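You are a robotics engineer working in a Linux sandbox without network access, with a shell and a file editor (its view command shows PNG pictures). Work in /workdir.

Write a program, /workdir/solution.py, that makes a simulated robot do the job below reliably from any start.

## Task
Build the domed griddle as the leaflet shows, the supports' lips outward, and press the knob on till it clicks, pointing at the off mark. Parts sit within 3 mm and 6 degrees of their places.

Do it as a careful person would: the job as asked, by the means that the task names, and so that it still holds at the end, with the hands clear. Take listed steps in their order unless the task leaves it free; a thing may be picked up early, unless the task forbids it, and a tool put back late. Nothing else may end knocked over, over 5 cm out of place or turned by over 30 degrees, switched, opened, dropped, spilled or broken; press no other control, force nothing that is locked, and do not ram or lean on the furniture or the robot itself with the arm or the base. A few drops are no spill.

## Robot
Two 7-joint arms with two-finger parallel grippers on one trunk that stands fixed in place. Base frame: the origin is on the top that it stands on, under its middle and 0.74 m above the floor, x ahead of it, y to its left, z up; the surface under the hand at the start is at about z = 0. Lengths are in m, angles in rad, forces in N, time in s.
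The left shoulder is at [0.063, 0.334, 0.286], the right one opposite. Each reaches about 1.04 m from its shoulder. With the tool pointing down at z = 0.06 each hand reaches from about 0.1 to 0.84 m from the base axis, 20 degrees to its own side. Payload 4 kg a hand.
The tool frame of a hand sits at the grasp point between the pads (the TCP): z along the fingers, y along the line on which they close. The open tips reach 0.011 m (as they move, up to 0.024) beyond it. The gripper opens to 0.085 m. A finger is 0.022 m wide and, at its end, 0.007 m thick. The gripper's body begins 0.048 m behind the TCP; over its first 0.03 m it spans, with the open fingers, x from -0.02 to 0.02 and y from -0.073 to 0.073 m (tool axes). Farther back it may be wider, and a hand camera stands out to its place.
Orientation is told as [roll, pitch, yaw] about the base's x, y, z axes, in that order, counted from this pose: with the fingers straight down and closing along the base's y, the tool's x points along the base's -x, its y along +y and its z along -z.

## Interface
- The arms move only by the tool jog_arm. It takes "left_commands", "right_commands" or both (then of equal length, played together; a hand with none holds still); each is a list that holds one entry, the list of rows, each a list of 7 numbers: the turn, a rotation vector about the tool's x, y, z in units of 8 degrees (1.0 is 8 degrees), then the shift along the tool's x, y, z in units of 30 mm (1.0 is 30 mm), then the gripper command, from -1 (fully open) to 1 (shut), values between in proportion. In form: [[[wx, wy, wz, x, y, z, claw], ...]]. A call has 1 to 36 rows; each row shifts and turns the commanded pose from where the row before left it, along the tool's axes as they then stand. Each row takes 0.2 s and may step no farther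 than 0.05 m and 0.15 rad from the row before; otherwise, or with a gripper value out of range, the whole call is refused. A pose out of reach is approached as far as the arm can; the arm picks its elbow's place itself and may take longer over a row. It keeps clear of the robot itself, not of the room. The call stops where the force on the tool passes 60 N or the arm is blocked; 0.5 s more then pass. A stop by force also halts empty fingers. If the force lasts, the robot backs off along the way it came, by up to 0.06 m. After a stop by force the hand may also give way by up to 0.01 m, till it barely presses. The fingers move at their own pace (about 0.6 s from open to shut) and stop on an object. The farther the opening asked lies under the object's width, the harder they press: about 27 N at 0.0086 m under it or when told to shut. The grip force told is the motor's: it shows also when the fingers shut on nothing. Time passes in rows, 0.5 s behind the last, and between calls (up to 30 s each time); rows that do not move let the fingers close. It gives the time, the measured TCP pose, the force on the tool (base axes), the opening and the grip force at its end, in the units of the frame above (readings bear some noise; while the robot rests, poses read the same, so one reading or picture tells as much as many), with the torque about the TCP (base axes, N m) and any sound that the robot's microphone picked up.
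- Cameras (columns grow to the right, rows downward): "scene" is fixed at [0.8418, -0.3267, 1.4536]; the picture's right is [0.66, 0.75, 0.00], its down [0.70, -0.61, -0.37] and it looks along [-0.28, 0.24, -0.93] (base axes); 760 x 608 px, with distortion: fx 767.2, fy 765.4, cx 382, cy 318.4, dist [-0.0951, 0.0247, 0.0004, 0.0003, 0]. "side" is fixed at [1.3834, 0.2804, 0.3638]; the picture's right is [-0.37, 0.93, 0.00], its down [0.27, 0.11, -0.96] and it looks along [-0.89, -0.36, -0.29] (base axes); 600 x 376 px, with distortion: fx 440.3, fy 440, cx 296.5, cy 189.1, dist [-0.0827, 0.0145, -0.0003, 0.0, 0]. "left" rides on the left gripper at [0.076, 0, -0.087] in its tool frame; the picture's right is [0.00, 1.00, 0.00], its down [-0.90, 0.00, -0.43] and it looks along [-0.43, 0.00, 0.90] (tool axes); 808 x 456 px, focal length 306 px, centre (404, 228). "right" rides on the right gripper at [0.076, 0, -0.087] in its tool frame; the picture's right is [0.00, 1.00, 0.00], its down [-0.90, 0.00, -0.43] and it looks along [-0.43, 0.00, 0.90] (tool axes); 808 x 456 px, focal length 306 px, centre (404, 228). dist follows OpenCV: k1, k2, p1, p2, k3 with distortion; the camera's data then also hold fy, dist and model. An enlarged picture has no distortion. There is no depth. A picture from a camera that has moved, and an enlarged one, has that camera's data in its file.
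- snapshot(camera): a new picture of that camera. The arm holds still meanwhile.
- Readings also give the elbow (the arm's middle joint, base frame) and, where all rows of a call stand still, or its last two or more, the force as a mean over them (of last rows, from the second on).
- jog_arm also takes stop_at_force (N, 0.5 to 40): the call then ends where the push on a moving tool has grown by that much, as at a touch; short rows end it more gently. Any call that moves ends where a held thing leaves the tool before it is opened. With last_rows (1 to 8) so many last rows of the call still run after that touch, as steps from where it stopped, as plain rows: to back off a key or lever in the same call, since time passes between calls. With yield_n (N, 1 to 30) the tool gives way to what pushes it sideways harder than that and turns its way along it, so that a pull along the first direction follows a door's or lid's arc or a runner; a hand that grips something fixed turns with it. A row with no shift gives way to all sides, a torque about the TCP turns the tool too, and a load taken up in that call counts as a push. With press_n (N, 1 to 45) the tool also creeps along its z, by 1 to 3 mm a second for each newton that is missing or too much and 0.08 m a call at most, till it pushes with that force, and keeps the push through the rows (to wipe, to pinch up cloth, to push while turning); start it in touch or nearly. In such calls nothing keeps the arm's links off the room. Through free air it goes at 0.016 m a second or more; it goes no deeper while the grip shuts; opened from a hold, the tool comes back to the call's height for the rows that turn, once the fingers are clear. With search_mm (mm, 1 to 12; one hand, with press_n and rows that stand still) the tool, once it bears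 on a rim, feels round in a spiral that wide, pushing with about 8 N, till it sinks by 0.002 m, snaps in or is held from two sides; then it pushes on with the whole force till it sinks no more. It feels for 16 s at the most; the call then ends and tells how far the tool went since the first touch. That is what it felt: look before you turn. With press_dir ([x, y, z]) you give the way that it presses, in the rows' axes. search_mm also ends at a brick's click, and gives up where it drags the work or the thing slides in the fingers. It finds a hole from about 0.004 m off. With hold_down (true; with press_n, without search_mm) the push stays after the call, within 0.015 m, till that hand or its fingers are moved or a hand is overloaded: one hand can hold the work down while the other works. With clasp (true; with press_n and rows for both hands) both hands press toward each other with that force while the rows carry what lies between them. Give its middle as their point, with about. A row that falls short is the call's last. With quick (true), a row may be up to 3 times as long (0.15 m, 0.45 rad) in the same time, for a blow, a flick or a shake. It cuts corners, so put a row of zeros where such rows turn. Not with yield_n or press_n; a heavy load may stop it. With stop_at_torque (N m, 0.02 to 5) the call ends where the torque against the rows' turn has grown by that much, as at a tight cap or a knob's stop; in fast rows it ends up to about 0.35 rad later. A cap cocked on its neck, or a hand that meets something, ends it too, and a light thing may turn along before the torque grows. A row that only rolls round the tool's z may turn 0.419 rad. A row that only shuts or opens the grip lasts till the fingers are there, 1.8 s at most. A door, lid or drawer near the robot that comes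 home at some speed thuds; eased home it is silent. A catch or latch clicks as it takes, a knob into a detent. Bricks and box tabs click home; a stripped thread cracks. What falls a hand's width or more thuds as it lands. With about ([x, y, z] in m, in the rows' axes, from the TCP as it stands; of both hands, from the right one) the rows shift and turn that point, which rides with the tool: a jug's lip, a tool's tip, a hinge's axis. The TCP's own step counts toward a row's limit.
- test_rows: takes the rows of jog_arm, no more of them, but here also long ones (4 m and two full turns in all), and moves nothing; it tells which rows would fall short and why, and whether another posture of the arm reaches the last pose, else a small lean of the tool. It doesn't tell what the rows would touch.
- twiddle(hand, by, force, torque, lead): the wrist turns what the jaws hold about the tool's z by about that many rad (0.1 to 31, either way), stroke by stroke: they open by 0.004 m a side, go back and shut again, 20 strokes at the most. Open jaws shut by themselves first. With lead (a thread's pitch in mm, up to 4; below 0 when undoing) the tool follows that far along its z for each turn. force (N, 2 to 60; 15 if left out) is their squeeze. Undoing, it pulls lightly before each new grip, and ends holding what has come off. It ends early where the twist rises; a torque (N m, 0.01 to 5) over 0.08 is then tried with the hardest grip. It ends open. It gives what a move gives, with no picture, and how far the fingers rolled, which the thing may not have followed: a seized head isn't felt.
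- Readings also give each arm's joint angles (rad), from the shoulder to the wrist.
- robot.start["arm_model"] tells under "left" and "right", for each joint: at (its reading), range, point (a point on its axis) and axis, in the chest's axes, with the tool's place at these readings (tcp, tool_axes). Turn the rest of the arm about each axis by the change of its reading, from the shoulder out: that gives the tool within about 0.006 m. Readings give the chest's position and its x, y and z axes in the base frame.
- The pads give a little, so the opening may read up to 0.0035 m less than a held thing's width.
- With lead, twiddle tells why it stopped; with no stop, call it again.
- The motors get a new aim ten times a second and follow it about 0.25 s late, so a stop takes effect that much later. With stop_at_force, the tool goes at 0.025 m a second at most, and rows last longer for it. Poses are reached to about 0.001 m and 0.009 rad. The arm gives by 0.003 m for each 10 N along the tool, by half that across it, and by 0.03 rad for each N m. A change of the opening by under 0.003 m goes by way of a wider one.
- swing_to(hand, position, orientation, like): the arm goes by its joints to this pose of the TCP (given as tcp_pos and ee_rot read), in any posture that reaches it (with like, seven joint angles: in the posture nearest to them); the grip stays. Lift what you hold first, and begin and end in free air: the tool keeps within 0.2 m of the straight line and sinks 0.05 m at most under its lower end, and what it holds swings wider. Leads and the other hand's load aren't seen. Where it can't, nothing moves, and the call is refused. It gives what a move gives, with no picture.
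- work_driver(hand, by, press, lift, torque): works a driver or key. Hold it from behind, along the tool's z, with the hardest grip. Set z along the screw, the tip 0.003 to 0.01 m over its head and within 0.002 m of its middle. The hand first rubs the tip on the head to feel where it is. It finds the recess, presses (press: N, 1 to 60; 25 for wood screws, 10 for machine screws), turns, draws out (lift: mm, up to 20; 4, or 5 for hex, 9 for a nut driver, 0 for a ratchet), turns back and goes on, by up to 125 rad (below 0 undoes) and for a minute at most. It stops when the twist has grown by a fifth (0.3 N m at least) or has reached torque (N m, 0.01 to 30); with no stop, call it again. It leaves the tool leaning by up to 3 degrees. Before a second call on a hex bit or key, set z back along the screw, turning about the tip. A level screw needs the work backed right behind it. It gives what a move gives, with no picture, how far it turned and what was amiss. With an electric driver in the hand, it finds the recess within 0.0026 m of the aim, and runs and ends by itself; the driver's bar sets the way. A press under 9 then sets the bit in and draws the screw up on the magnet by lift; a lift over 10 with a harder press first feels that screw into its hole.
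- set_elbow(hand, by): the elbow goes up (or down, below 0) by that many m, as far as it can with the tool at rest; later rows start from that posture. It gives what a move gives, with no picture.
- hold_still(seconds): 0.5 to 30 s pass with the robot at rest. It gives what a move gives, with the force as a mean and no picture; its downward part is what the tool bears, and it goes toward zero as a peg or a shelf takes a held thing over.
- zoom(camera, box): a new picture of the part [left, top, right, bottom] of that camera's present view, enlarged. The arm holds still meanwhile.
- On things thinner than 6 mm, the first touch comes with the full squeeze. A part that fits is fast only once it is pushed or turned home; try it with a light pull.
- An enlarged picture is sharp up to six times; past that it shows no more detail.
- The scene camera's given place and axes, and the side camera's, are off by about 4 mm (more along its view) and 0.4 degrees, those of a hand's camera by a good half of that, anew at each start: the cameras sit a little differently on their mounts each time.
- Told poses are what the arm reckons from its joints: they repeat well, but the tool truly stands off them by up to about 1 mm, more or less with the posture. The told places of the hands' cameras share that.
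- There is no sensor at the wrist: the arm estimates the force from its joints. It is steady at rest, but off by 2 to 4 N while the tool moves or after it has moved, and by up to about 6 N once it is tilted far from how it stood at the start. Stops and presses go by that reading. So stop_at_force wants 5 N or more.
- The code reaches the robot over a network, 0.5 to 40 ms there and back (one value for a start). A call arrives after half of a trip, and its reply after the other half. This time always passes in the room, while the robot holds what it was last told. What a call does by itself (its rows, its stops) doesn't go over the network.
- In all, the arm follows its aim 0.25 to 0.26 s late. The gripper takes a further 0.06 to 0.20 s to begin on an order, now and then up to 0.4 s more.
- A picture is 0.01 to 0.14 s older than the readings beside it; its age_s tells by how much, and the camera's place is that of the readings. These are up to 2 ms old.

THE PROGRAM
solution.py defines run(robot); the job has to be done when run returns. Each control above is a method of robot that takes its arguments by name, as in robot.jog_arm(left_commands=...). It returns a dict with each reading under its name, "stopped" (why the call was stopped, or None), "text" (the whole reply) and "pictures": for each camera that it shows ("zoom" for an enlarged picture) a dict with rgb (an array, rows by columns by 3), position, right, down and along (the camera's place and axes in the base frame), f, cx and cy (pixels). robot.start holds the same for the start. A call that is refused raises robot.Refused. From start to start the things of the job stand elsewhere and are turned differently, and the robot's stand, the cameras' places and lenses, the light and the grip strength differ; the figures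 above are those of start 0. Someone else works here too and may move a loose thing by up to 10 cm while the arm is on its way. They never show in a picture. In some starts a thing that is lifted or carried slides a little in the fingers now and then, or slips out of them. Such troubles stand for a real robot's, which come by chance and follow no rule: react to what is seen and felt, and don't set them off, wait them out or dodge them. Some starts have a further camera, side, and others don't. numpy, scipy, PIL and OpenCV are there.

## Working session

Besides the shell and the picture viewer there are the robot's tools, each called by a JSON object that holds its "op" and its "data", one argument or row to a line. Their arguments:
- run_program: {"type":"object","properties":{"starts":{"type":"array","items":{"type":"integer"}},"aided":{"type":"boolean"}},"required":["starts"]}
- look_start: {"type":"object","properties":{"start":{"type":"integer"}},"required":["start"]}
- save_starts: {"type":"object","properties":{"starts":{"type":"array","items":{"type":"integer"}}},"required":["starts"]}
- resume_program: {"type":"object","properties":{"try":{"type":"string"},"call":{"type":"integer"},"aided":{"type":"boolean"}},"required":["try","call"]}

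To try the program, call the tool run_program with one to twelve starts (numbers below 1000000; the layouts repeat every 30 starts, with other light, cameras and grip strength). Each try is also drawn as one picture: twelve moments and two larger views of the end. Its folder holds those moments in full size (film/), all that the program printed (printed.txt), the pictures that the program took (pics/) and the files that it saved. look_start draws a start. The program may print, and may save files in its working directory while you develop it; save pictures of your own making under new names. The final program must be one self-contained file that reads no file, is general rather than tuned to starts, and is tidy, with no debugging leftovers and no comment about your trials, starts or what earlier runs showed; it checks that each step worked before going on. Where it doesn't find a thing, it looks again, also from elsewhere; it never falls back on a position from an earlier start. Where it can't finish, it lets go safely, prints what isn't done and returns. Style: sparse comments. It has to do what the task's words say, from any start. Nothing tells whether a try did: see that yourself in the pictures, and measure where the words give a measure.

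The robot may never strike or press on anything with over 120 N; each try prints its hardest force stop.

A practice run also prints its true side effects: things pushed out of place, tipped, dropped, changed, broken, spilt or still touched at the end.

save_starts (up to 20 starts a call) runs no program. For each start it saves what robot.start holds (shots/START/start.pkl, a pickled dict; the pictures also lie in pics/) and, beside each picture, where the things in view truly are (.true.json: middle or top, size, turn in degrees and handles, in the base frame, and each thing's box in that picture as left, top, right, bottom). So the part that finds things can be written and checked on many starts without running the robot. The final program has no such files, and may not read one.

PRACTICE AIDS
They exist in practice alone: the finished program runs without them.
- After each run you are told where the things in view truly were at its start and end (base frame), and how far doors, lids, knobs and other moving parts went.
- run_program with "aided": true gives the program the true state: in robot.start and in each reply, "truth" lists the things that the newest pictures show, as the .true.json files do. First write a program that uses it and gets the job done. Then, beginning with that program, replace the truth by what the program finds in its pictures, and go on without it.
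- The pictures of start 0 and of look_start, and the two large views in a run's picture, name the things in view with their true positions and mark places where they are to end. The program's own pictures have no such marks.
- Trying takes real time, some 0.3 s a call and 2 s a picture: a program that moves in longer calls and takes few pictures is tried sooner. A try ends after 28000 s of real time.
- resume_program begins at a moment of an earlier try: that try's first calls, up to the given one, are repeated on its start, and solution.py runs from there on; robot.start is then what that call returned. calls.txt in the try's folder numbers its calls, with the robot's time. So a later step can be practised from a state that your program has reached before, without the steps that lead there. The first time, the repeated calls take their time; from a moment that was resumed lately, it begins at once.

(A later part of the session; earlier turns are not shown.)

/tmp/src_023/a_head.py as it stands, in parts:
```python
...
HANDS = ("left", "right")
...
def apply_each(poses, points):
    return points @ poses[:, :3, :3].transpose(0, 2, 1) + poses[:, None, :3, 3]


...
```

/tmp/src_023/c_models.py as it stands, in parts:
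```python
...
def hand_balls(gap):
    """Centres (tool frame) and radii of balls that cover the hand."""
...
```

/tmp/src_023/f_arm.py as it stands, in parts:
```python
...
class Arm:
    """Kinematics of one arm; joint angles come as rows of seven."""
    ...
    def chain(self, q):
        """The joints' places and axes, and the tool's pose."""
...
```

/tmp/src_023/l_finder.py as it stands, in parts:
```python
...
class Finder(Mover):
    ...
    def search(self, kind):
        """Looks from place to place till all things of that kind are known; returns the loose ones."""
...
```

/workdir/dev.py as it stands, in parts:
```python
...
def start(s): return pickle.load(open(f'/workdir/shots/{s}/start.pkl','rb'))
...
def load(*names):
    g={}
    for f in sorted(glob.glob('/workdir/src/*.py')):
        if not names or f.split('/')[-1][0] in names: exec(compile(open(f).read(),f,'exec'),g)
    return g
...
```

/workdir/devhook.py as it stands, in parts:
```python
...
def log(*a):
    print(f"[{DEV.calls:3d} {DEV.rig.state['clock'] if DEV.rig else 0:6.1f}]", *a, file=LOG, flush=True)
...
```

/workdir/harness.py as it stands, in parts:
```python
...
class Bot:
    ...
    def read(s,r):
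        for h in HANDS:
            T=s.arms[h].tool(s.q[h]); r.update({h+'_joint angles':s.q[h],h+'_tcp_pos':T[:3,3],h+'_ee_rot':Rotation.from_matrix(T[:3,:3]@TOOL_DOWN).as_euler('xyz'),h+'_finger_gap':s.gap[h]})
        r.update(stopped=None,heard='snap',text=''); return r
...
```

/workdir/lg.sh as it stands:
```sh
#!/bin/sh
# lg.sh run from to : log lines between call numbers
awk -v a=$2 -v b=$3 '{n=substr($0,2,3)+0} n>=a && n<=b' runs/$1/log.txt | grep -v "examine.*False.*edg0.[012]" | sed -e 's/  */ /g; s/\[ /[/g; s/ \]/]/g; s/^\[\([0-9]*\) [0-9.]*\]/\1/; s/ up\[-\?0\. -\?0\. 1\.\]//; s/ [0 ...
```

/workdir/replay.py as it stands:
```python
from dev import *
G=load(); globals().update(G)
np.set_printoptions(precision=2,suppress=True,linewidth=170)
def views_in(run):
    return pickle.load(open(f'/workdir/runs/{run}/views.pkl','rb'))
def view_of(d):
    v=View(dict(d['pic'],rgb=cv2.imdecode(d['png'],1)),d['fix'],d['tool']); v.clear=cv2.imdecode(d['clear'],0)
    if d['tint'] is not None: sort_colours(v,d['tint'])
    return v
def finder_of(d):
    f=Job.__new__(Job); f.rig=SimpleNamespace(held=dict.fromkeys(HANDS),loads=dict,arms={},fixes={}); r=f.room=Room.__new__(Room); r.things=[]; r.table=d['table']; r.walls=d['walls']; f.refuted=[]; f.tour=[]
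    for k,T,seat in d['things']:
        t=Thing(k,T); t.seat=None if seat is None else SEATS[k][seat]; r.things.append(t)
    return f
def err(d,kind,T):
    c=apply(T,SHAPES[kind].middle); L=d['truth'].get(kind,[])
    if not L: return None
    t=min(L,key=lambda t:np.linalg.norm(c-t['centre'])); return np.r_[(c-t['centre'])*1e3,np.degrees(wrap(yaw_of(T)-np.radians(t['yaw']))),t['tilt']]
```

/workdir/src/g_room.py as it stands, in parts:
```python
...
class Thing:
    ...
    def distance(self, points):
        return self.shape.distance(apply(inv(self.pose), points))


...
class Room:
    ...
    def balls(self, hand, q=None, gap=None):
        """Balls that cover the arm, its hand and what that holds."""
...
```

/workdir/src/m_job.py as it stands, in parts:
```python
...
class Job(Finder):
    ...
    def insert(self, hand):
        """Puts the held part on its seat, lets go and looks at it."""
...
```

{"op": "run_program", "data": {
  "starts": [60,61,62,63,64,65,66,67,68,69,70,71],
  "aided": true
}}

```text
start 60: the program ran to its end; ended at 606 s after 309 calls; force stops 0; side effects: none; picture: runs/023_start60/film.png
truly, at the start (base frame, m): griddle base middle [0.495, -0.087, 0.034], turned -179.0 degrees; burner body middle [0.414, 0.129, 0.016], turned 19.0 degrees; flame ring middle [0.224, -0.322, 0.011], turned -129.0 degrees; burner cap middle [0.201, 0.029, 0.009], turned -97.0 degrees; dome support middle [0.269, -0.119, 0.007], turned -137.0 degrees; dome support middle [0.158, -0.147, 0.026], turned -177.0 degrees; dome support middle [0.048, -0.101, 0.026], turned 45.0 degrees; griddle dome middle [0.791, -0.035, 0.028], turned 54.0 degrees; control knob middle [0.285, -0.079, 0.011], turned -63.0 degrees; leaflet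 middle [0.542, -0.357, 0.133], turned 177.0 degrees
truly, at the end (base frame, m): griddle base middle [0.495, -0.087, 0.034], turned -179.0 degrees; burner body middle [0.488, -0.11, 0.04], turned -179.0 degrees; flame ring middle [0.495, -0.11, 0.059], turned -143.0 degrees; burner cap middle [0.495, -0.11, 0.072], turned -113.0 degrees; dome support middle [0.498, -0.207, 0.067], turned -90.0 degrees; dome support middle [0.411, -0.063, 0.067], turned 151.0 degrees; dome support middle [0.579, -0.06, 0.067], turned 31.0 degrees; griddle dome middle [0.496, -0.111, 0.11], turned 1.0 degrees; control knob middle [0.493, 0.018, 0.052], turned -179.0 degrees; leaflet middle [0.542, -0.357, 0.133], turned 177.0 degrees
Trouble: the body isn't where it was
Trouble: the support slipped out of the fingers
Trouble: the support isn't where it was
Trouble: the knob slipped out of the fingers
Trouble: the knob isn't gripped
Trouble: the knob isn't where it was
The griddle is built.
calls 309 clock 605.9

start 61: the program ran to its end; ended at 367 s after 243 calls; force stops 0; side effects: none; picture: runs/023_start61/film.png
truly, at the start (base frame, m): griddle base middle [0.347, 0.165, 0.034], turned -134.0 degrees; burner body middle [0.042, 0.109, 0.016], turned 19.0 degrees; flame ring middle [0.161, 0.018, 0.011], turned 3.0 degrees; burner cap middle [0.237, -0.217, 0.009], turned -94.0 degrees; dome support middle [0.252, -0.007, 0.026], turned -104.0 degrees; dome support middle [0.301, -0.119, 0.026], turned -10.0 degrees; dome support middle [0.173, -0.159, 0.031], turned -135.0 degrees; griddle dome middle [0.527, 0.424, 0.028], turned -83.0 degrees; control knob middle [0.082, -0.035, 0.011], turned 128.0 degrees; leaflet middle [0.556,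 -0.023, 0.133], turned -131.0 degrees
truly, at the end (base frame, m): griddle base middle [0.347, 0.165, 0.034], turned -134.0 degrees; burner body middle [0.358, 0.145, 0.04], turned -134.0 degrees; flame ring middle [0.363, 0.15, 0.059], turned 35.0 degrees; burner cap middle [0.363, 0.15, 0.072], turned -92.0 degrees; dome support middle [0.433, 0.083, 0.067], turned -43.0 degrees; dome support middle [0.386, 0.244, 0.067], turned 76.0 degrees; dome support middle [0.27, 0.122, 0.067], turned -164.0 degrees; griddle dome middle [0.363, 0.149, 0.11], turned -133.0 degrees; control knob middle [0.27, 0.238, 0.052], turned -133.0 degrees; leaflet middle [0.556, -0.023, 0.133], turned -131.0 degrees
Trouble: the ring slipped out of the fingers
The griddle is built.
calls 243 clock 366.7

start 62: the program ran to its end; ended at 435 s after 249 calls; force stops 0; side effects: none; picture: runs/023_start62/film.png
truly, at the start (base frame, m): griddle base middle [0.281, 0.113, 0.034], turned -84.0 degrees; burner body middle [0.187, -0.151, 0.016], turned 99.0 degrees; flame ring middle [0.102, -0.117, 0.011], turned 175.0 degrees; burner cap middle [0.497, -0.299, 0.009], turned 27.0 degrees; dome support middle [0.357, -0.15, 0.026], turned -173.0 degrees; dome support middle [0.411, -0.048, 0.026], turned 101.0 degrees; dome support middle [0.434, -0.178, 0.026], turned 77.0 degrees; griddle dome middle [0.284, 0.458, 0.028], turned 20.0 degrees; control knob middle [0.26, -0.103, 0.011], turned -115.0 degrees; leaflet middle [0.571, 0.078, 0.133], turned -89.0 degrees
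truly, at the end (base frame, m): griddle base middle [0.281, 0.113, 0.034], turned -84.0 degrees; burner cap middle [0.303, 0.116, 0.072], turned 110.0 degrees; dome support middle [0.263, 0.026, 0.067], turned -114.0 degrees; dome support middle [0.246, 0.194, 0.067], turned 126.0 degrees; dome support middle [0.4, 0.124, 0.067], turned 5.0 degrees; griddle dome middle [0.302, 0.114, 0.11], turned 96.0 degrees; control knob middle [0.176, 0.102, 0.052], turned -86.0 degrees; leaflet middle [0.571, 0.078, 0.133], turned -89.0 degrees
Trouble: the body isn't gripped
Trouble: the body isn't where it was
The griddle is built.
calls 249 clock 435.2

start 63: the program ran to its end; ended at 428 s after 239 calls; force stops 0; side effects: none; picture: runs/023_start63/film.png
truly, at the start (base frame, m): griddle base middle [0.39, 0.12, 0.034], turned -94.0 degrees; burner body middle [0.22, -0.096, 0.016], turned 167.0 degrees; flame ring middle [0.269, -0.206, 0.011], turned 115.0 degrees; burner cap middle [0.501, -0.363, 0.009], turned -54.0 degrees; dome support middle [0.485, -0.12, 0.031], turned -90.0 degrees; dome support middle [0.528, -0.175, 0.011], turned 1.0 degrees; dome support middle [0.436, -0.277, 0.011], turned -110.0 degrees; griddle dome middle [0.384, 0.473, 0.028], turned 108.0 degrees; control knob middle [0.417, -0.177, 0.011], turned 16.0 degrees; leaflet middle [0.657, 0.029, 0.133], turned -91.0 degrees
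truly, at the end (base frame, m): griddle base middle [0.39, 0.12, 0.034], turned -94.0 degrees; burner body middle [0.412, 0.111, 0.04], turned -94.0 degrees; flame ring middle [0.412, 0.118, 0.059], turned 156.0 degrees; burner cap middle [0.412, 0.118, 0.072], turned 47.0 degrees; dome support middle [0.358, 0.038, 0.067], turned -124.0 degrees; dome support middle [0.509, 0.112, 0.067], turned -4.0 degrees; dome support middle [0.37, 0.206, 0.067], turned 116.0 degrees; griddle dome middle [0.412, 0.118, 0.11], turned 86.0 degrees; control knob middle [0.285, 0.128, 0.052], turned -94.0 degrees; leaflet middle [0.657, 0.029, 0.133], turned -91.0 degrees
Trouble: the body isn't gripped
The griddle is built.
calls 239 clock 427.5

start 64: the program ran to its end; ended at 319 s after 202 calls; force stops 0; side effects: none; picture: runs/023_start64/film.png
truly, at the start (base frame, m): griddle base middle [0.278, -0.248, 0.034], turned -93.0 degrees; burner body middle [0.105, -0.566, 0.016], turned 12.0 degrees; flame ring middle [0.312, -0.432, 0.011], turned 119.0 degrees; burner cap middle [0.253, -0.653, 0.009], turned -158.0 degrees; dome support middle [0.509, -0.431, 0.026], turned 148.0 degrees; dome support middle [0.338, -0.514, 0.026], turned -5.0 degrees; dome support middle [0.484, -0.56, 0.026], turned 138.0 degrees; griddle dome middle [0.21, 0.107, 0.028], turned -88.0 degrees; control knob middle [0.269, -0.509, 0.011], turned -67.0 degrees; leaflet middle [0.565, -0.135, 0.133], turned -92.0 degrees
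truly, at the end (base frame, m): griddle base middle [0.278, -0.248, 0.034], turned -93.0 degrees; burner body middle [0.3, -0.257, 0.04], turned -93.0 degrees; flame ring middle [0.3, -0.249, 0.059], turned 129.0 degrees; burner cap middle [0.3, -0.249, 0.072], turned -56.0 degrees; dome support middle [0.397, -0.255, 0.067], turned -3.0 degrees; dome support middle [0.248, -0.331, 0.067], turned -123.0 degrees; dome support middle [0.256, -0.163, 0.067], turned 117.0 degrees; griddle dome middle [0.3, -0.25, 0.11], turned -92.0 degrees; control knob middle [0.173, -0.243, 0.052], turned -94.0 degrees; leaflet middle [0.565, -0.135, 0.133], turned -92.0 degrees
The griddle is built.
calls 202 clock 318.6

start 65: the program ran to its end; ended at 442 s after 244 calls; force stops 0; side effects: none; picture: runs/023_start65/film.png
truly, at the start (base frame, m): griddle base middle [0.431, -0.059, 0.034], turned -176.0 degrees; burner body middle [0.106, 0.105, 0.016], turned 120.0 degrees; flame ring middle [0.109, -0.047, 0.011], turned 101.0 degrees; burner cap middle [0.214, 0.019, 0.009], turned -150.0 degrees; dome support middle [0.257, -0.144, 0.026], turned -46.0 degrees; dome support middle [0.257, -0.27, 0.026], turned -153.0 degrees; dome support middle [0.154, -0.344, 0.026], turned 25.0 degrees; griddle dome middle [0.696, -0.007, 0.028], turned -92.0 degrees; control knob middle [0.186, -0.109, 0.011], turned -65.0 degrees; leaflet middle [0.553, -0.367, 0.133], turned 180.0 degrees
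truly, at the end (base frame, m): griddle base middle [0.431, -0.059, 0.034], turned -176.0 degrees; burner body middle [0.425, -0.083, 0.04], turned -176.0 degrees; flame ring middle [0.432, -0.082, 0.059], turned 151.0 degrees; burner cap middle [0.432, -0.082, 0.072], turned -176.0 degrees; dome support middle [0.439, -0.178, 0.067], turned -87.0 degrees; dome support middle [0.345, -0.039, 0.067], turned 154.0 degrees; dome support middle [0.513, -0.028, 0.067], turned 34.0 degrees; griddle dome middle [0.433, -0.082, 0.11], turned -176.0 degrees; control knob middle [0.423, 0.046, 0.052], turned -176.0 degrees; leaflet middle [0.553, -0.367, 0.133], turned 180.0 degrees
Trouble: the body isn't gripped
Trouble: the body isn't where it was
The griddle is built.
calls 244 clock 441.7

start 66: the program ran to its end; ended at 457 s after 270 calls; force stops 0; side effects: none; picture: runs/023_start66/film.png
truly, at the start (base frame, m): griddle base middle [0.3, 0.134, 0.034], turned -89.0 degrees; burner body middle [0.115, -0.053, 0.016], turned -28.0 degrees; flame ring middle [0.252, -0.194, 0.011], turned 25.0 degrees; burner cap middle [0.312, -0.058, 0.009], turned -129.0 degrees; dome support middle [0.607, -0.105, 0.026], turned -149.0 degrees; dome support middle [0.511, -0.115, 0.026], turned 51.0 degrees; dome support middle [0.28, -0.284, 0.026], turned -57.0 degrees; griddle dome middle [0.364, 0.453, 0.028], turned 74.0 degrees; control knob middle [0.349, -0.173, 0.011], turned -21.0 degrees; leaflet middle [0.614, 0.15, 0.133], turned -90.0 degrees
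truly, at the end (base frame, m): griddle base middle [0.3, 0.134, 0.034], turned -89.0 degrees; burner body middle [0.323, 0.128, 0.04], turned -89.0 degrees; flame ring middle [0.322, 0.135, 0.059], turned 11.0 degrees; burner cap middle [0.322, 0.135, 0.072], turned -129.0 degrees; dome support middle [0.42, 0.136, 0.067], turned 1.0 degrees; dome support middle [0.273, 0.218, 0.067], turned 121.0 degrees; dome support middle [0.275, 0.05, 0.067], turned -119.0 degrees; griddle dome middle [0.323, 0.134, 0.11], turned 91.0 degrees; control knob middle [0.194, 0.133, 0.052], turned -89.0 degrees; leaflet middle [0.614, 0.15, 0.133], turned -90.0 degrees
Trouble: the support slipped out of the fingers
The griddle is built.
calls 270 clock 457.1

start 67: the program ran to its end; ended at 401 s after 250 calls; force stops 0; side effects: none; picture: runs/023_start67/film.png
truly, at the start (base frame, m): griddle base middle [0.47, -0.078, 0.034], turned -167.0 degrees; burner body middle [0.199, 0.054, 0.016], turned 140.0 degrees; flame ring middle [0.043, -0.097, 0.011], turned -86.0 degrees; burner cap middle [0.101, 0.044, 0.009], turned 51.0 degrees; dome support middle [0.263, -0.256, 0.007], turned 1.0 degrees; dome support middle [0.24, -0.368, 0.026], turned -66.0 degrees; dome support middle [0.118, -0.255, 0.026], turned 132.0 degrees; griddle dome middle [0.81, 0.042, 0.028], turned -50.0 degrees; control knob middle [0.285, -0.108, 0.011], turned -132.0 degrees; leaflet middle [0.56, -0.366, 0.133], turned -179.0 degrees
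truly, at the end (base frame, m): griddle base middle [0.47, -0.078, 0.034], turned -167.0 degrees; burner body middle [0.468, -0.102, 0.04], turned -166.0 degrees; flame ring middle [0.475, -0.101, 0.059], turned -27.0 degrees; burner cap middle [0.475, -0.101, 0.072], turned 110.0 degrees; dome support middle [0.546, -0.033, 0.067], turned 43.0 degrees; dome support middle [0.498, -0.194, 0.067], turned -77.0 degrees; dome support middle [0.382, -0.072, 0.067], turned 164.0 degrees; griddle dome middle [0.475, -0.099, 0.11], turned -166.0 degrees; control knob middle [0.446, 0.025, 0.052], turned -166.0 degrees; leaflet middle [0.56, -0.366, 0.133], turned -179.0 degrees
The griddle is built.
calls 250 clock 401.1

start 68: the program ran to its end; ended at 315 s after 204 calls; force stops 0; side effects: none; picture: runs/023_start68/film.png
truly, at the start (base frame, m): griddle base middle [0.542, 0.021, 0.034], turned -175.0 degrees; burner body middle [0.16, 0.141, 0.016], turned -134.0 degrees; flame ring middle [0.285, 0.094, 0.011], turned 72.0 degrees; burner cap middle [0.348, -0.069, 0.009], turned -137.0 degrees; dome support middle [0.262, -0.028, 0.026], turned -6.0 degrees; dome support middle [0.16, -0.115, 0.026], turned -146.0 degrees; dome support middle [0.108, -0.247, 0.026], turned -117.0 degrees; griddle dome middle [0.848, -0.077, 0.028], turned 93.0 degrees; control knob middle [0.182, -0.067, 0.011], turned -175.0 degrees; leaflet middle [0.564, -0.353, 0.133], turned -176.0 degrees
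truly, at the end (base frame, m): griddle base middle [0.542, 0.021, 0.034], turned -175.0 degrees; burner body middle [0.536, -0.002, 0.04], turned -175.0 degrees; flame ring middle [0.543, -0.001, 0.059], turned 31.0 degrees; burner cap middle [0.542, -0.001, 0.072], turned -118.0 degrees; dome support middle [0.623, 0.054, 0.067], turned 35.0 degrees; dome support middle [0.456, 0.04, 0.067], turned 154.0 degrees; dome support middle [0.551, -0.098, 0.067], turned -85.0 degrees; griddle dome middle [0.543, -0.002, 0.11], turned 5.0 degrees; control knob middle [0.533, 0.126, 0.052], turned -175.0 degrees; leaflet middle [0.564, -0.353, 0.133], turned -176.0 degrees
The griddle is built.
calls 204 clock 314.9

start 69: the program ran to its end; ended at 396 s after 237 calls; force stops 0; side effects: none; picture: runs/023_start69/film.png
truly, at the start (base frame, m): griddle base middle [0.449, 0.038, 0.034], turned 165.0 degrees; burner body middle [0.194, -0.336, 0.016], turned -86.0 degrees; flame ring middle [0.112, 0.004, 0.011], turned 9.0 degrees; burner cap middle [0.25, -0.114, 0.009], turned 67.0 degrees; dome support middle [0.333, -0.193, 0.026], turned 30.0 degrees; dome support middle [0.22, -0.185, 0.031], turned 0.0 degrees; dome support middle [0.12, -0.267, 0.026], turned -150.0 degrees; griddle dome middle [0.777, -0.044, 0.028], turned 106.0 degrees; control knob middle [0.242, -0.016, 0.011], turned -160.0 degrees; leaflet middle [0.501, -0.35, 0.133], turned -178.0 degrees
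truly, at the end (base frame, m): griddle base middle [0.449, 0.038, 0.034], turned 165.0 degrees; burner body middle [0.436, 0.017, 0.04], turned 166.0 degrees; flame ring middle [0.443, 0.016, 0.059], turned 41.0 degrees; dome support middle [0.537, 0.042, 0.067], turned 15.0 degrees; dome support middle [0.419, -0.078, 0.067], turned -104.0 degrees; dome support middle [0.374, 0.085, 0.067], turned 136.0 degrees; griddle dome middle [0.444, 0.015, 0.11], turned 166.0 degrees; control knob middle [0.476, 0.14, 0.052], turned 165.0 degrees; leaflet middle [0.501, -0.35, 0.133], turned -178.0 degrees
Trouble: the knob isn't gripped
Trouble: the knob isn't where it was
The griddle is built.
calls 237 clock 395.8

start 70: the program ran to its end; ended at 539 s after 333 calls; force stops 0; side effects: none; picture: runs/023_start70/film.png
truly, at the start (base frame, m): griddle base middle [0.456, -0.091, 0.034], turned -179.0 degrees; burner body middle [0.184, 0.085, 0.016], turned -146.0 degrees; flame ring middle [0.254, -0.109, 0.011], turned -106.0 degrees; burner cap middle [0.257, -0.019, 0.009], turned 156.0 degrees; dome support middle [0.259, -0.258, 0.007], turned 164.0 degrees; dome support middle [0.163, -0.281, 0.026], turned 177.0 degrees; dome support middle [0.108, -0.266, 0.026], turned -146.0 degrees; griddle dome middle [0.761, -0.026, 0.028], turned -135.0 degrees; control knob middle [0.142, -0.075, 0.011], turned 50.0 degrees; leaflet middle [0.542, -0.369, 0.133], turned 178.0 degrees
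truly, at the end (base frame, m): griddle base middle [0.456, -0.091, 0.034], turned -179.0 degrees; burner body middle [0.45, -0.113, 0.04], turned -180.0 degrees; flame ring middle [0.456, -0.113, 0.059], turned -77.0 degrees; burner cap middle [0.456, -0.113, 0.072], turned 142.0 degrees; dome support middle [0.54, -0.063, 0.067], turned 31.0 degrees; dome support middle [0.372, -0.065, 0.067], turned 151.0 degrees; dome support middle [0.458, -0.21, 0.067], turned -89.0 degrees; griddle dome middle [0.457, -0.112, 0.11], turned -179.0 degrees; control knob middle [0.455, 0.015, 0.052], turned -179.0 degrees; leaflet middle [0.542, -0.369, 0.133], turned 178.0 degrees
Trouble: the support slipped out of the fingers
Trouble: the support slipped out of the fingers
Trouble: the support slipped out of the fingers
Trouble: the support slipped out of the fingers
The griddle is built.
calls 333 clock 539.3

start 71: the program ran to its end; ended at 535 s after 301 calls; force stops 0; side effects: none; picture: runs/023_start71/film.png
truly, at the start (base frame, m): griddle base middle [0.502, -0.039, 0.034], turned 173.0 degrees; burner body middle [0.34, 0.212, 0.016], turned 75.0 degrees; flame ring middle [0.242, -0.033, 0.011], turned -77.0 degrees; burner cap middle [0.02, -0.106, 0.009], turned 76.0 degrees; dome support middle [0.28, -0.185, 0.031], turned 180.0 degrees; dome support middle [0.19, -0.268, 0.026], turned 167.0 degrees; dome support middle [0.135, -0.294, 0.026], turned -155.0 degrees; griddle dome middle [0.849, 0.064, 0.028], turned -85.0 degrees; control knob middle [0.332, -0.127, 0.011], turned 91.0 degrees; leaflet middle [0.564, -0.317, 0.133], turned 178.0 degrees
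truly, at the end (base frame, m): griddle base middle [0.502, -0.039, 0.034], turned 173.0 degrees; burner body middle [0.493, -0.06, 0.04], turned 173.0 degrees; flame ring middle [0.5, -0.061, 0.059], turned -97.0 degrees; burner cap middle [0.5, -0.061, 0.072], turned 11.0 degrees; dome support middle [0.422, -0.003, 0.067], turned 143.0 degrees; dome support middle [0.488, -0.158, 0.067], turned -97.0 degrees; dome support middle [0.589, -0.024, 0.067], turned 23.0 degrees; griddle dome middle [0.5, -0.062, 0.11], turned 173.0 degrees; control knob middle [0.515, 0.065, 0.052], turned 174.0 degrees; leaflet middle [0.565, -0.326, 0.133], turned 180.0 degrees
Trouble: the ring slipped out of the fingers
Trouble: the cap slipped out of the fingers
Trouble: the cap isn't where it was
The griddle is built.
calls 301 clock 535.2
```

```bash
cd /workdir && export OMP_NUM_THREADS=1; cat /tmp/har.txt; python - <<'E'
import pickle,re
V=pickle.load(open('runs/023_start71/views.pkl','rb')); last=None
for v in V:
    t=v['truth'].get('leaflet')
    if t and (t[0]['centre'],t[0]['yaw'])!=last: last=(t[0]['centre'],t[0]['yaw']); print(v['call'],last)
for s in (60,62,63,65,69):
    L=open(f'runs/023_start{s}/log.txt').read().split('\n')
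    for i,l in enumerate(L):
        if "! take" in l:
            print(s); print('\n'.join(re.sub(' +',' ',x)[:150] for x in L[i-4:i+1]))
            print('   next:',[re.sub(' +',' ',x)[:130] for x in L[i:] if re.search('examine '+l.split('the ')[1].split()[0]+' True',x)][0])
E
```

```text
 4 FAIL cpu74 t1796 sw268 top0.27 noroute0 bR DROP[ 0.21 -0.2   0.04]up[0. 0. 1.] bL DROP[ 0.2  -0.31  0.07]up[ 0.08 -1.    0.  ] bR down90 bR down90 bL down90 bL down90 bL down90 bL down90 bL down90 bL down90 bR down90 sR down0 sR down0 sR down0 bR down90 bR down90 bR down90 bR down90 cR down0 bR down90 bR down90 kR down0 bR do
 7 FAIL cpu11 t117 sw18 top0.15 noroute0 bR rL cL DROP[0.07 0.05 0.03]up[0.71 0.71 0.  ]  Trouble: no grip suits the capx1; /l_finder.py", line 112, in look_further
10 FAIL cpu7 t80 sw14 top0.15 noroute0 bR DROP[0.12 0.04 0.03]up[0.12 0.99 0.  ] kL down0  Trouble: no grip suits the bodyx1; /l_finder.py", line 112, in look_further
20 ok cpu26 t378 sw56 top0.26 noroute1 bR DROP[0.09 0.16 0.03]up[-0. -0. -1.] bL down70 bL DROP[0.5  0.56 0.  ]up[0. 0. 1.] bL rL cL sL sL sR kL  Trouble: the left arm has no free wayx1
ok 27 clean 26 of 30
 2 FAIL cpu14 t123 sw20 top0.15 noroute0 bL rL DROP[ 0.15 -0.1   0.02]up[ 0. -0. -1.] rR DROP[0.08 0.01 0.02]up[ 0.  0. -1.]  Trouble: no grip suits the ringx1; /l_finder.py", line 112, in look_further
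10 FAIL cpu63 t1783 sw251 top0.18 noroute0 bR DROP[0.24 0.01 0.03]up[ 0.91 -0.41  0.  ] bR DROP[0.13 0.02 0.03]up[0.09 1.   0.  ] bL down90 bL down90 bL down90 bL down90 bL down90 bL down90 bL down90 bL down90 bL down90 bL down90 bL down90 bL down90 bL down90 bL down90 bL down90 bL down90 bL down90 bL down90 bL down90 bL down90 
ok 28 clean 28 of 30
15 ok cpu28 t415 sw57 top0.15 noroute1 bR DROP[0.25 0.1  0.07]up[ 0.  0. -1.] bL down70 bL DROP[0.2  0.12 0.  ]up[0. 0. 1.] bR rR cR sL sL sL kR  Trouble: the right arm has no free wayx1
ok 30 clean 29 of 30
15 ok cpu28 t390 sw55 top0.23 noroute1 bR DROP[0.3  0.18 0.05]up[0.66 0.5  0.56] bL DROP[0.26 0.15 0.07]up[ 0.  0. -1.] bL down70 bL rR cR sL sL sL kR  Trouble: the right arm has no free wayx1
24 ok cpu23 t457 sw82 top0.21 noroute0 bR DROP[0.1  0.06 0.03]up[-0. -0. -1.] bL down180 bR DROP[0.39 0.32 0.03]up[0.97 0.23 0.  ] bL down0 bL rL cL sL sR sL down0 sL kR {'short@6fit_part/take'} 
ok 30 clean 28 of 30
0 ([0.564, -0.317, 0.133], 178.0)
94 ([0.565, -0.326, 0.133], 180.0)
60
[235 482.3] examine knob True col0.34 edg0.82 [499.6 176. -0. ] yaw154.8 up[0. 0. 1.] ERR[ 0.6 -0. -0.5] dyaw-1.2 tilt0 0.5s
[236 482.3] . jog_a 1 r[499.8 175.1 114.9] F[ 0. -1.3 -1.1] g0.0464 
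[237 483.6] . jog_a 19 stop_=7 r[499.9 175.7 28.6] F[-2. -1.2 1.8] g0.0464 
[238 487.9] . jog_a 1 r[499.9 175.7 28.6] F[-2.2 -1.4 1.4] g0.0 
[238 489.5] ! take the knob isn't gripped
   next: [249 510.5] examine knob True col0.38 edg0.67 [467.5 250.9 -0. ] yaw160.5 up[0. 0. 1.] ERR[-0.5 0.9 -0.5] dyaw4.5 tilt0 0.6s
62
[ 21 58.6] examine body True col0.50 edg0.80 [ 188.5 -156.4 0.3] yaw99.5 up[-0. 0. 1.] ERR[0.4 1.5 0.3] dyaw0.5 tilt0 3.1s
[ 22 58.6] . jog_a 1 l[ 189.4 -150.6 115.1] F[ 1.6 1.9 -0.6] g0.0653 
[ 23 62.6] . jog_a 15 stop_=7 l[ 188.4 -154.9 40.6] F[0.4 3. 2. ] g0.0653 
[ 24 66.1] . jog_a 1 l[ 188.4 -154.9 40.6] F[0.5 3.5 1.1] g0.0 
[ 24 67.7] ! take the body isn't gripped
   next: [ 36 104.2] examine body True col0.63 edg0.66 [ 165.4 -221.5 0. ] yaw97.5 up[-0. -0. 1.] ERR[0.5 0.3 0. ] dyaw0.5 tilt0 2.1s
63
[ 21 52.6] examine body True col0.43 edg0.91 [226.5 -98.1 0.3] yaw167.4 up[0. 0. 1.] ERR[-0.2 -0.5 0.3] dyaw0.4 tilt0 3.0s
[ 22 52.6] . jog_a 1 l[227. -98.3 115. ] F[0.2 1.4 0.9] g0.0653 
[ 23 56.4] . jog_a 15 stop_=7 l[226.6 -98.2 39.8] F[1.2 0.1 0.7] g0.0653 
[ 24 60.0] . jog_a 1 l[225.8 -98.6 39.9] F[1.3 0.4 0.1] g0.0 
[ 24 61.3] ! take the body isn't gripped
   next: [ 33 80.2] examine body True col0.23 edg0.85 [280.1 -93.5 0.6] yaw168.8 up[-0. 0. 1.] ERR[-0.7 0.9 0.6] dyaw-0.2 tilt0 2.4s
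65
[ 20 53.8] examine body True col0.49 edg0.89 [109.8 98.7 0.2] yaw119.4 up[-0. 0. 1.] ERR[ 0.4 -0.3 0.2] dyaw-0.6 tilt0 2.2s
[ 21 53.8] . jog_a 1 r[110.6 99.3 115.1] F[-1.2 1.3 -0.2] g0.0653 
[ 22 56.8] . jog_a 16 stop_=7 r[110.4 99.4 39.7] F[-0.4 -0.3 0.4] g0.0653 
[ 23 60.5] . jog_a 1 r[110.4 99.5 39.7] F[-0.2 -0.4 0.4] g0.0 
[ 23 61.9] ! take the body isn't gripped
   next: [ 36 99.4] examine body True col0.32 edg0.63 [83.3 43.6 0. ] yaw129.3 up[ 0. -0. 1.] ERR[-0.1 -0.1 0. ] dyaw2.3 tilt0 2.4s
69
[167 279.4] examine knob True col0.32 edg0.83 [241.1 -16.4 0.1] yaw-160.3 up[0. 0. 1.] ERR[-0.9 -0.4 -0.4] dyaw-0.3 tilt0 0.7s
[168 279.4] . jog_a 1 l[241.2 -16.1 115. ] F[0.2 1.5 1.6] g0.046 
[169 280.9] . jog_a 19 stop_=7 l[241.3 -16.8 28.7] F[-0.1 3. 2.9] g0.046 
[170 285.2] . jog_a 1 l[241.3 -16.8 28.9] F[0.2 2.5 2.1] g0.0 
[170 286.7] ! take the knob isn't gripped
   next: [183 310.7] examine knob True col0.32 edg0.81 [297.2 61.6 0. ] yaw-155.0 up[0. 0. 1.] ERR[ 0.2 -0.4 -0.5] dyaw-1.0 tilt0 0.6s
```

```bash
cd /workdir && python - <<'E'
import pickle,re
V=pickle.load(open('runs/023_start71/views.pkl','rb'))
print([(v['call'],v['camera'][0]) for v in V if v['call']<100])
E
./lg.sh 023_start71 60 96 190 | grep -v "examine\|measure_base\|settle\|in_hand"
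```

```text
[(0, 's'), (0, 'l'), (0, 'r'), (5, 'l'), (7, 'l'), (9, 'l'), (14, 'r'), (16, 'r'), (19, 'r'), (20, 's'), (23, 'r'), (24, 'r'), (27, 'r'), (33, 'r'), (35, 'r'), (36, 'r'), (42, 'r'), (44, 'r'), (45, 'r'), (48, 'r'), (55, 's'), (57, 'r'), (58, 'r'), (60, 'r'), (61, 'r'), (64, 'r'), (70, 'r'), (72, 'r'), (73, 'r'), (78, 'r'), (82, 'l'), (83, 'l'), (86, 'l'), (94, 's'), (96, 'l'), (97, 'l')]
60 rack fit [220.1 -183.8 -0.] yaw0.1 share0.51
61 plan_move ring right goal[500. -60.6 48.] yaw-21.9 c1.4 w0.0554 lean0
61 > take
62 . jog_a 1 r[266.3 -22.9 130.8] F[-0.3 -1.8 -0.2] g0.0689 
63 . swing 0 r[265.6 -24.3 114.4] F[-3.3 -0.2 -0.2] g0.0689 dq0.05 
65 . jog_a 1 r[264.5 -23. 115.7] F[-0.5 0.2 -1.1] g0.0689 
66 . jog_a 19 stop_=7 r[264.9 -23.6 30.4] F[-0.8 0. 1.] g0.0689 
67 . jog_a 1 r[264.9 -23.8 30.5] F[-0.9 0. 0.3] g0.0559 
68 . jog_a 7 r[264.3 -23.6 115.7] F[-0.3 0. -2.7] g0.0559 
69 . swing 0 r[500. -60.6 149.7] F[-0.2 -0.4 -1.9] g0.0559 dq0.05 
71 . jog_a 4 r[500.2 -60.4 98.9] F[-1.7 0. -0.8] g0.0559 
74 . jog_a 3 r[500.7 -61. 91.3] F[-1.7 -1.6 -2.7] g0.0559 
75 . jog_a 11 stop_=7 r[500.5 -60.9 78.5] F[-1.2 0.9 0.7] g0.0559 STOP in row 10 (right hand): touch 
75 lower True [-0.4 0. 0.5]
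76 . jog_a 1 r[500.5 -60.9 78.4] F[-0.6 0.4 1.] g0.0665 
77 . jog_a 5 r[500.7 -60.2 143.6] F[0. -0.2 -0.8] g0.0665 
78 sits ring True off [-0.5 -0.3 0.2] yaw0.0 up[-0.03 0. 1.] col0.61 edg0.80 ERR[0.4 0.8 0.4] dyaw-86.9 tilt0
78 > fit_part cap
78 plan_move cap left goal[500.2 -60.6 63.7] yaw113.1 c2.6 w0.0556 lean0
78 > study cap
79 . swing 0 r[611.2 -177.4 339.3] F[-0.5 0.1 -0.3] g0.0665 dq0.04 
80 . swing 0 l[401.3 51.1 218.] F[-1.2 0. 1.3] g0.0852 dq0.02 
81 . swing 0 l[32.9 -104.9 127.8] F[-1.8 -0.6 -0.6] g0.0852 dq0.01 
82 rack fit [220.4 -184.4 -0.] yaw-0.1 share0.83
83 plan_move cap left goal[500.2 -60.6 63.7] yaw113.1 c2.5 w0.0556 lean0
83 > take
84 . jog_a 1 l[33.4 -105.1 128.] F[-1.5 -2.2 0.4] g0.0691 
85 . swing 0 l[19.8 -104.7 115.] F[-3.1 0.4 1.3] g0.0691 dq0.03 
87 . jog_a 1 l[21.3 -106.2 115.] F[-2.1 0.3 0.5] g0.0691 
88 . jog_a 19 stop_=7 l[20.9 -105.8 29.6] F[-1.3 -1.3 1.2] g0.0691 
89 . jog_a 1 l[20.9 -105.8 29.7] F[-1.8 -1.2 0.7] g0.0552 
90 . jog_a 7 l[21.3 -106. 114.8] F[-1.7 1.4 -2.] g0.0552 
91 . swing 0 r[731.4 -328. 532.2] F[0.2 1.9 -1.6] g0.0665 dq0.04 
92 . swing 0 l[494. -65.8 150.2] F[-0.1 0.5 -1.3] g0.0 dq0.01 STOP (left hand): the held thing left the tool 
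92 ! fit_part the cap slipped out of the fingers
93 . jog_a 1 l[493.1 -66. 150.3] F[-0.9 1.1 0.7] g0.012 
93 > fit_part cap
95 . swing 0 l[488.1 -90.9 261.2] F[0.5 -0.7 2.] g0.012 dq0.02 
96 > comb cap left
```

View /workdir/runs/023_start71/film.png

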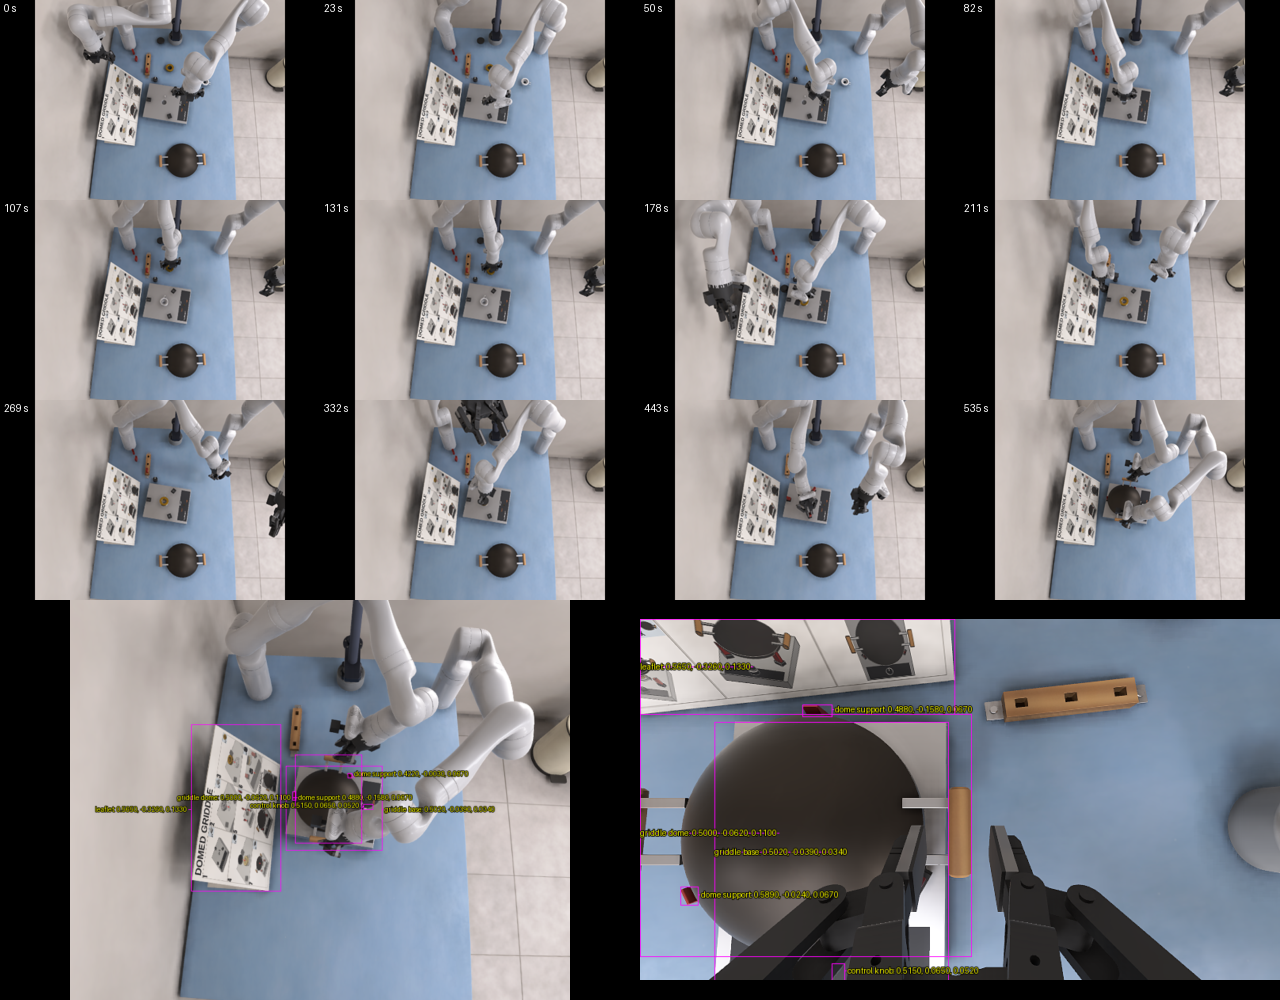

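```bash
cd /workdir && export OMP_NUM_THREADS=1; grep "leaflet" runs/023_start71/log.txt | cut -c1-150 | head; ./lg.sh 023_start71 0 59 130 | grep "swing\|route"; cat > /tmp/lf.py <<'E'
import sys; sys.path.insert(0,'/workdir')
from replay import *
V=views_in('023_start71'); s=start(41); arms={h:Arm(s['arm_model'][h],s['chest position']) for h in HANDS}
for a,b in zip(V,V[1:]):
    if b['call']>97: break
    lf=[Thing(k,T) for k,T,_ in b['things'] if k=='leaflet']
    if not lf: continue
    out=[]
    for h in HANDS:
        if np.abs(a['q'][h]-b['q'][h]).max()<0.05: continue
        q=np.linspace(a['q'][h],b['q'][h],30); pl,_,T=arms[h].chain(q); c,r=arms[h].balls(pl); hc,hr=hand_balls(0.07)
        out.append((h,int(1e3*(lf[0].distance(c)-r).min()),int(1e3*(lf[0].distance(apply_each(T,hc))-hr).min())))
    if out: print(a['call'],b['call'],out)
E
python /tmp/lf.py; grep -n "" runs/023_start71/calls.txt | sed -n '76,94p' | cut -c1-220
```

```text
[  0    0.0] spotted leaflet [ 567.4 -316.1    0. ] yaw178.3 up[-0. -0.  1.]  ERR[ 3.4  0.6 -0.6] dyaw0.3 tilt0
[100  193.0] leaflet fit [ 565.4 -326.8    0. ] yaw179.6 up[ 0. -0.  1.]  ERR[ 0.4 -1.  -0.5] dyaw-0.4 tilt0 share0.82
[173  336.5] leaflet fit [ 565.6 -326.6    0. ] yaw179.6 up[ 0. -0.  1.]  ERR[ 0.6 -0.8 -0.5] dyaw-0.4 tilt0 share0.92
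[248  458.0] leaflet fit [ 567.9 -327.7   -0. ] yaw179.6 up[ 0. -0.  1.]  ERR[ 2.9 -2.  -0.6] dyaw-0.4 tilt0 share0.83
0 route right 3
1 . swing 0 r[364.9 -341. 370.9] F[-0.7 0.3 -1.] g0.0852 dq0.02 
2 . swing 0 r[392.1 -357.8 553.3] F[-0.9 1.3 -2.2] g0.0852 dq0.01 
3 . swing 0 r[60.8 -332.6 973.4] F[-3. 1.3 -0.5] g0.0852 dq0.02 
4 . swing 0 l[448.9 -33.1 206.6] F[-1.4 0.3 -0.2] g0.0852 dq0.05 
6 . swing 0 l[522.4 -89.9 206.9] F[-2.8 0.1 1.] g0.0852 dq0.01 
8 . swing 0 l[542.7 -0.4 207.2] F[-2.9 0. -0.2] g0.0852 dq0.01 
10 . swing 0 l[464.2 218.1 317.7] F[-2.4 -1.1 0.5] g0.0852 dq0.02 
10 route right 3
11 . swing 0 r[220.4 -354.8 927.2] F[-2.1 1.6 -0.1] g0.0852 dq0.02 
12 . swing 0 r[360.3 -277.6 843.5] F[-0.7 2.5 -1.2] g0.0852 dq0.00 
13 . swing 0 r[470. -46.9 206.6] F[-0.1 -0.3 0.8] g0.0852 dq0.01 
15 . swing 0 r[529.8 -65.5 206.9] F[-1.5 1. 0.] g0.0852 dq0.02 
17 . swing 0 l[480.1 329.2 317.4] F[-1.9 -1.7 3.4] g0.0852 dq0.01 
18 . swing 0 r[514.5 3.1 206.7] F[-0.7 0.2 -0.3] g0.0852 dq0.05 
21 . swing 0 l[465.5 439.9 317.6] F[-4.7 -0.1 1.6] g0.0852 dq0.01 
22 . swing 0 r[358. 208. 135.8] F[0. -1.1 -1.] g0.0852 dq0.02 
26 . swing 0 r[338.9 206.9 115.] F[-0.3 -0.7 0.4] g0.0653 dq0.00 
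32 . swing 0 r[499.3 -60.5 150.] F[-0.1 0.6 -1.6] g0.0521 dq0.07 
43 . swing 0 r[255.2 -31.8 131.5] F[0. 0.1 -1.2] g0.0624 dq0.06 
47 . swing 0 r[242.1 -32.1 114.6] F[-0.5 0.1 0.1] g0.0684 dq0.03 
53 . swing 0 r[446.2 -39.3 141.7] F[1.2 -2.4 0.9] g0.0 dq0.13 STOP (right hand): the held thing left the tool 
56 . swing 0 r[359.5 7.5 188.8] F[0.9 0.3 -1.4] g0.012 dq0.01 
59 . swing 0 r[265.9 -23.1 131.] F[-0.8 -0.4 -1.4] g0.012 dq0.08 
0 5 [('left', 311, 214), ('right', 195, 36)]
5 7 [('left', 264, 169)]
7 9 [('left', 264, 169)]
9 14 [('left', 343, 246), ('right', 202, 149)]
14 16 [('right', 190, 193)]
16 19 [('left', 550, 491), ('right', 187, 194)]
20 23 [('left', 550, 574), ('right', 186, 251)]
24 27 [('right', 204, 368)]
27 33 [('right', 186, 163)]
33 35 [('right', 182, 139)]
36 42 [('right', 182, 139)]
42 44 [('right', 188, 157)]
45 48 [('right', 222, 166)]
48 55 [('right', 197, 166)]
55 57 [('right', 197, 179)]
58 60 [('right', 216, 181)]
61 64 [('right', 220, 171)]
64 70 [('right', 190, 162)]
70 72 [('right', 182, 138)]
73 78 [('right', 182, 138)]
78 82 [('left', 249, 156), ('right', 187, 159)]
83 86 [('left', 322, 235)]
86 94 [('left', 169, 80), ('right', 217, 155)]
94 96 [('left', 257, 159)]
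76:76 143.6 s jog_arm
77:77 145.2 s jog_arm
78:78 145.2 s zoom
79:79 148.5 s swing_to
80:80 151.7 s swing_to
81:81 154.9 s swing_to
82:82 154.9 s snapshot
83:83 155.3 s zoom
84:84 157.0 s jog_arm
85:85 163.1 s swing_to
86:86 163.1 s zoom
87:87 164.1 s jog_arm
88:88 168.4 s jog_arm
89:89 169.9 s jog_arm
90:90 171.8 s jog_arm
91:91 173.7 s swing_to
92:92 176.8 s swing_to
93:93 177.8 s jog_arm
94:94 177.8 s snapshot
```

```bash
cd /workdir && export OMP_NUM_THREADS=1; python - <<'E'
import pickle
V=pickle.load(open('runs/023_start71/views.pkl','rb')); last=None
for v in V:
    t=v['truth'].get('cap')
    if t and (t[0]['centre'],t[0]['tilt'])!=last: last=(t[0]['centre'],t[0]['tilt']); print(v['call'],v['camera'],last)
E
./lg.sh 023_start71 94 130 150 | grep -v "examine.*False\|jog_a" | head -40; cat /tmp/har.txt | tail -n +12
```

```text
0 scene ([0.02, -0.106, 0.009], 0)
94 scene ([0.4, -0.195, 0.009], 180)
120 right ([0.276, -0.001, 0.009], 180)
142 left ([0.488, 0.198, 0.009], 0)
162 left ([0.5, -0.059, 0.128], 1)
164 left ([0.5, -0.06, 0.092], 1)
171 left ([0.5, -0.061, 0.072], 0)
95 . swing 0 l[488.1 -90.9 261.2] F[0.5 -0.7 2.] g0.012 dq0.02 
96 > comb cap left
96 examine cap True col0.45 edg0.58 [399. -194.6 17.] yaw0.3 up[0. 0. -1.] ERR[-1. 0.4 -0.5] dyaw-144.7 tilt180
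97 examine cap True col0.62 edg0.63 [402.8 -192.1 -0.] yaw-0.6 ERR[2.8 2.9 -0.5] dyaw-145.6 tilt180
97 plan_move cap right goal[500.2 -60.6 63.7] yaw83.0 c1.9 w0.0556 lean0
97 > study cap
98 . swing 0 l[420.9 115.9 317.3] F[-2.8 -1.1 1.3] g0.012 dq0.02 
99 . swing 0 r[403.7 -193. 128.6] F[0.2 -1.1 -0.1] g0.0665 dq0.06 
100 leaflet fit [565.4 -326.8 0.] yaw179.6 ERR[0.4 -1. -0.5] dyaw-0.4 tilt0 share0.82
100 examine support True col0.73 edg0.71 [283.2 -182. 16.] yaw179.8 ERR[3.3 3.1 10.8] dyaw-0.2 tilt0
100 examine knob True col0.51 edg0.67 [332.5 -126.6 -0.] yaw89.5 ERR[0.5 0.4 -0.5] dyaw-1.5 tilt0
101 examine cap True col0.78 edg0.45 [400.2 -195. 17.] yaw1.0 up[0. -0. -1.] ERR[0.2 0. -0.5] dyaw-144.0 tilt180
102 . swing 0 r[731.8 -329.2 532.8] F[-0.8 1.6 -1.3] g0.0665 dq0.02 
103 . swing 0 l[399.6 -194.2 127.8] F[-1.1 0.4 0.] g0.012 dq0.01 
104 examine cap True col0.55 edg0.48 [400.1 -195. 17.1] yaw0.4 up[0. 0. -1.] ERR[0.1 0. -0.4] dyaw-144.6 tilt180
104 examine cap True col0.54 edg0.55 [400.6 -195.1 18.6] yaw-0.6 up[-0.03 -0.03 -1.] ERR[0.3 0.1 1.1] dyaw-145.6 tilt180
104 plan_move cap NONE
104 plan_move cap NONE
104 plan_move cap NONE
104 plan_move cap NONE
104 plan_move cap NONE
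104 plan_move cap NONE
104 plan_move cap NONE
104 plan_move cap NONE
104 plan_move cap NONE
104 plan_move cap NONE
104 plan_move cap NONE
104 plan_move cap NONE
104 plan_move cap NONE
104 plan_move cap NONE
104 plan_move cap NONE
104 plan_move cap right goal[275. -0. 17.] yaw90.4 up[0. 0. -1.] c2.0 w0.0556 lean0
104 > take
106 . swing 0 l[421.5 115.6 317.4] F[-1.7 -0.9 0.8] g0.012 dq0.01 
107 . swing 0 r[399.4 -194.8 115.] F[1.1 -0.4 0.4] g0.0689 dq0.01 
108 examine cap True col0.61 edg0.52 [400.2 -195. 17.1] yaw0.9 up[0. -0. -1.] ERR[0.2 -0. -0.4] dyaw-144.1 tilt180
112 > set_down right
113 . swing 0 l[464.9 218.2 317.] F[-1.9 -0.4 -0.4] g0.012 dq0.01 
114 . swing 0 r[274.7 -0.2 150.] F[0.2 -1.8 -2.7] g0.0552 dq0.03 
115 > ease_down
24 ok cpu23 t457 sw82 top0.21 noroute0 bR DROP[0.1  0.06 0.03]up[-0. -0. -1.] bL down180 bR DROP[0.39 0.32 0.03]up[0.97 0.23 0.  ] bL down0 bL rL cL sL sR sL down0 sL kR {'short@6fit_part/take'} 
ok 30 clean 28 of 30
```

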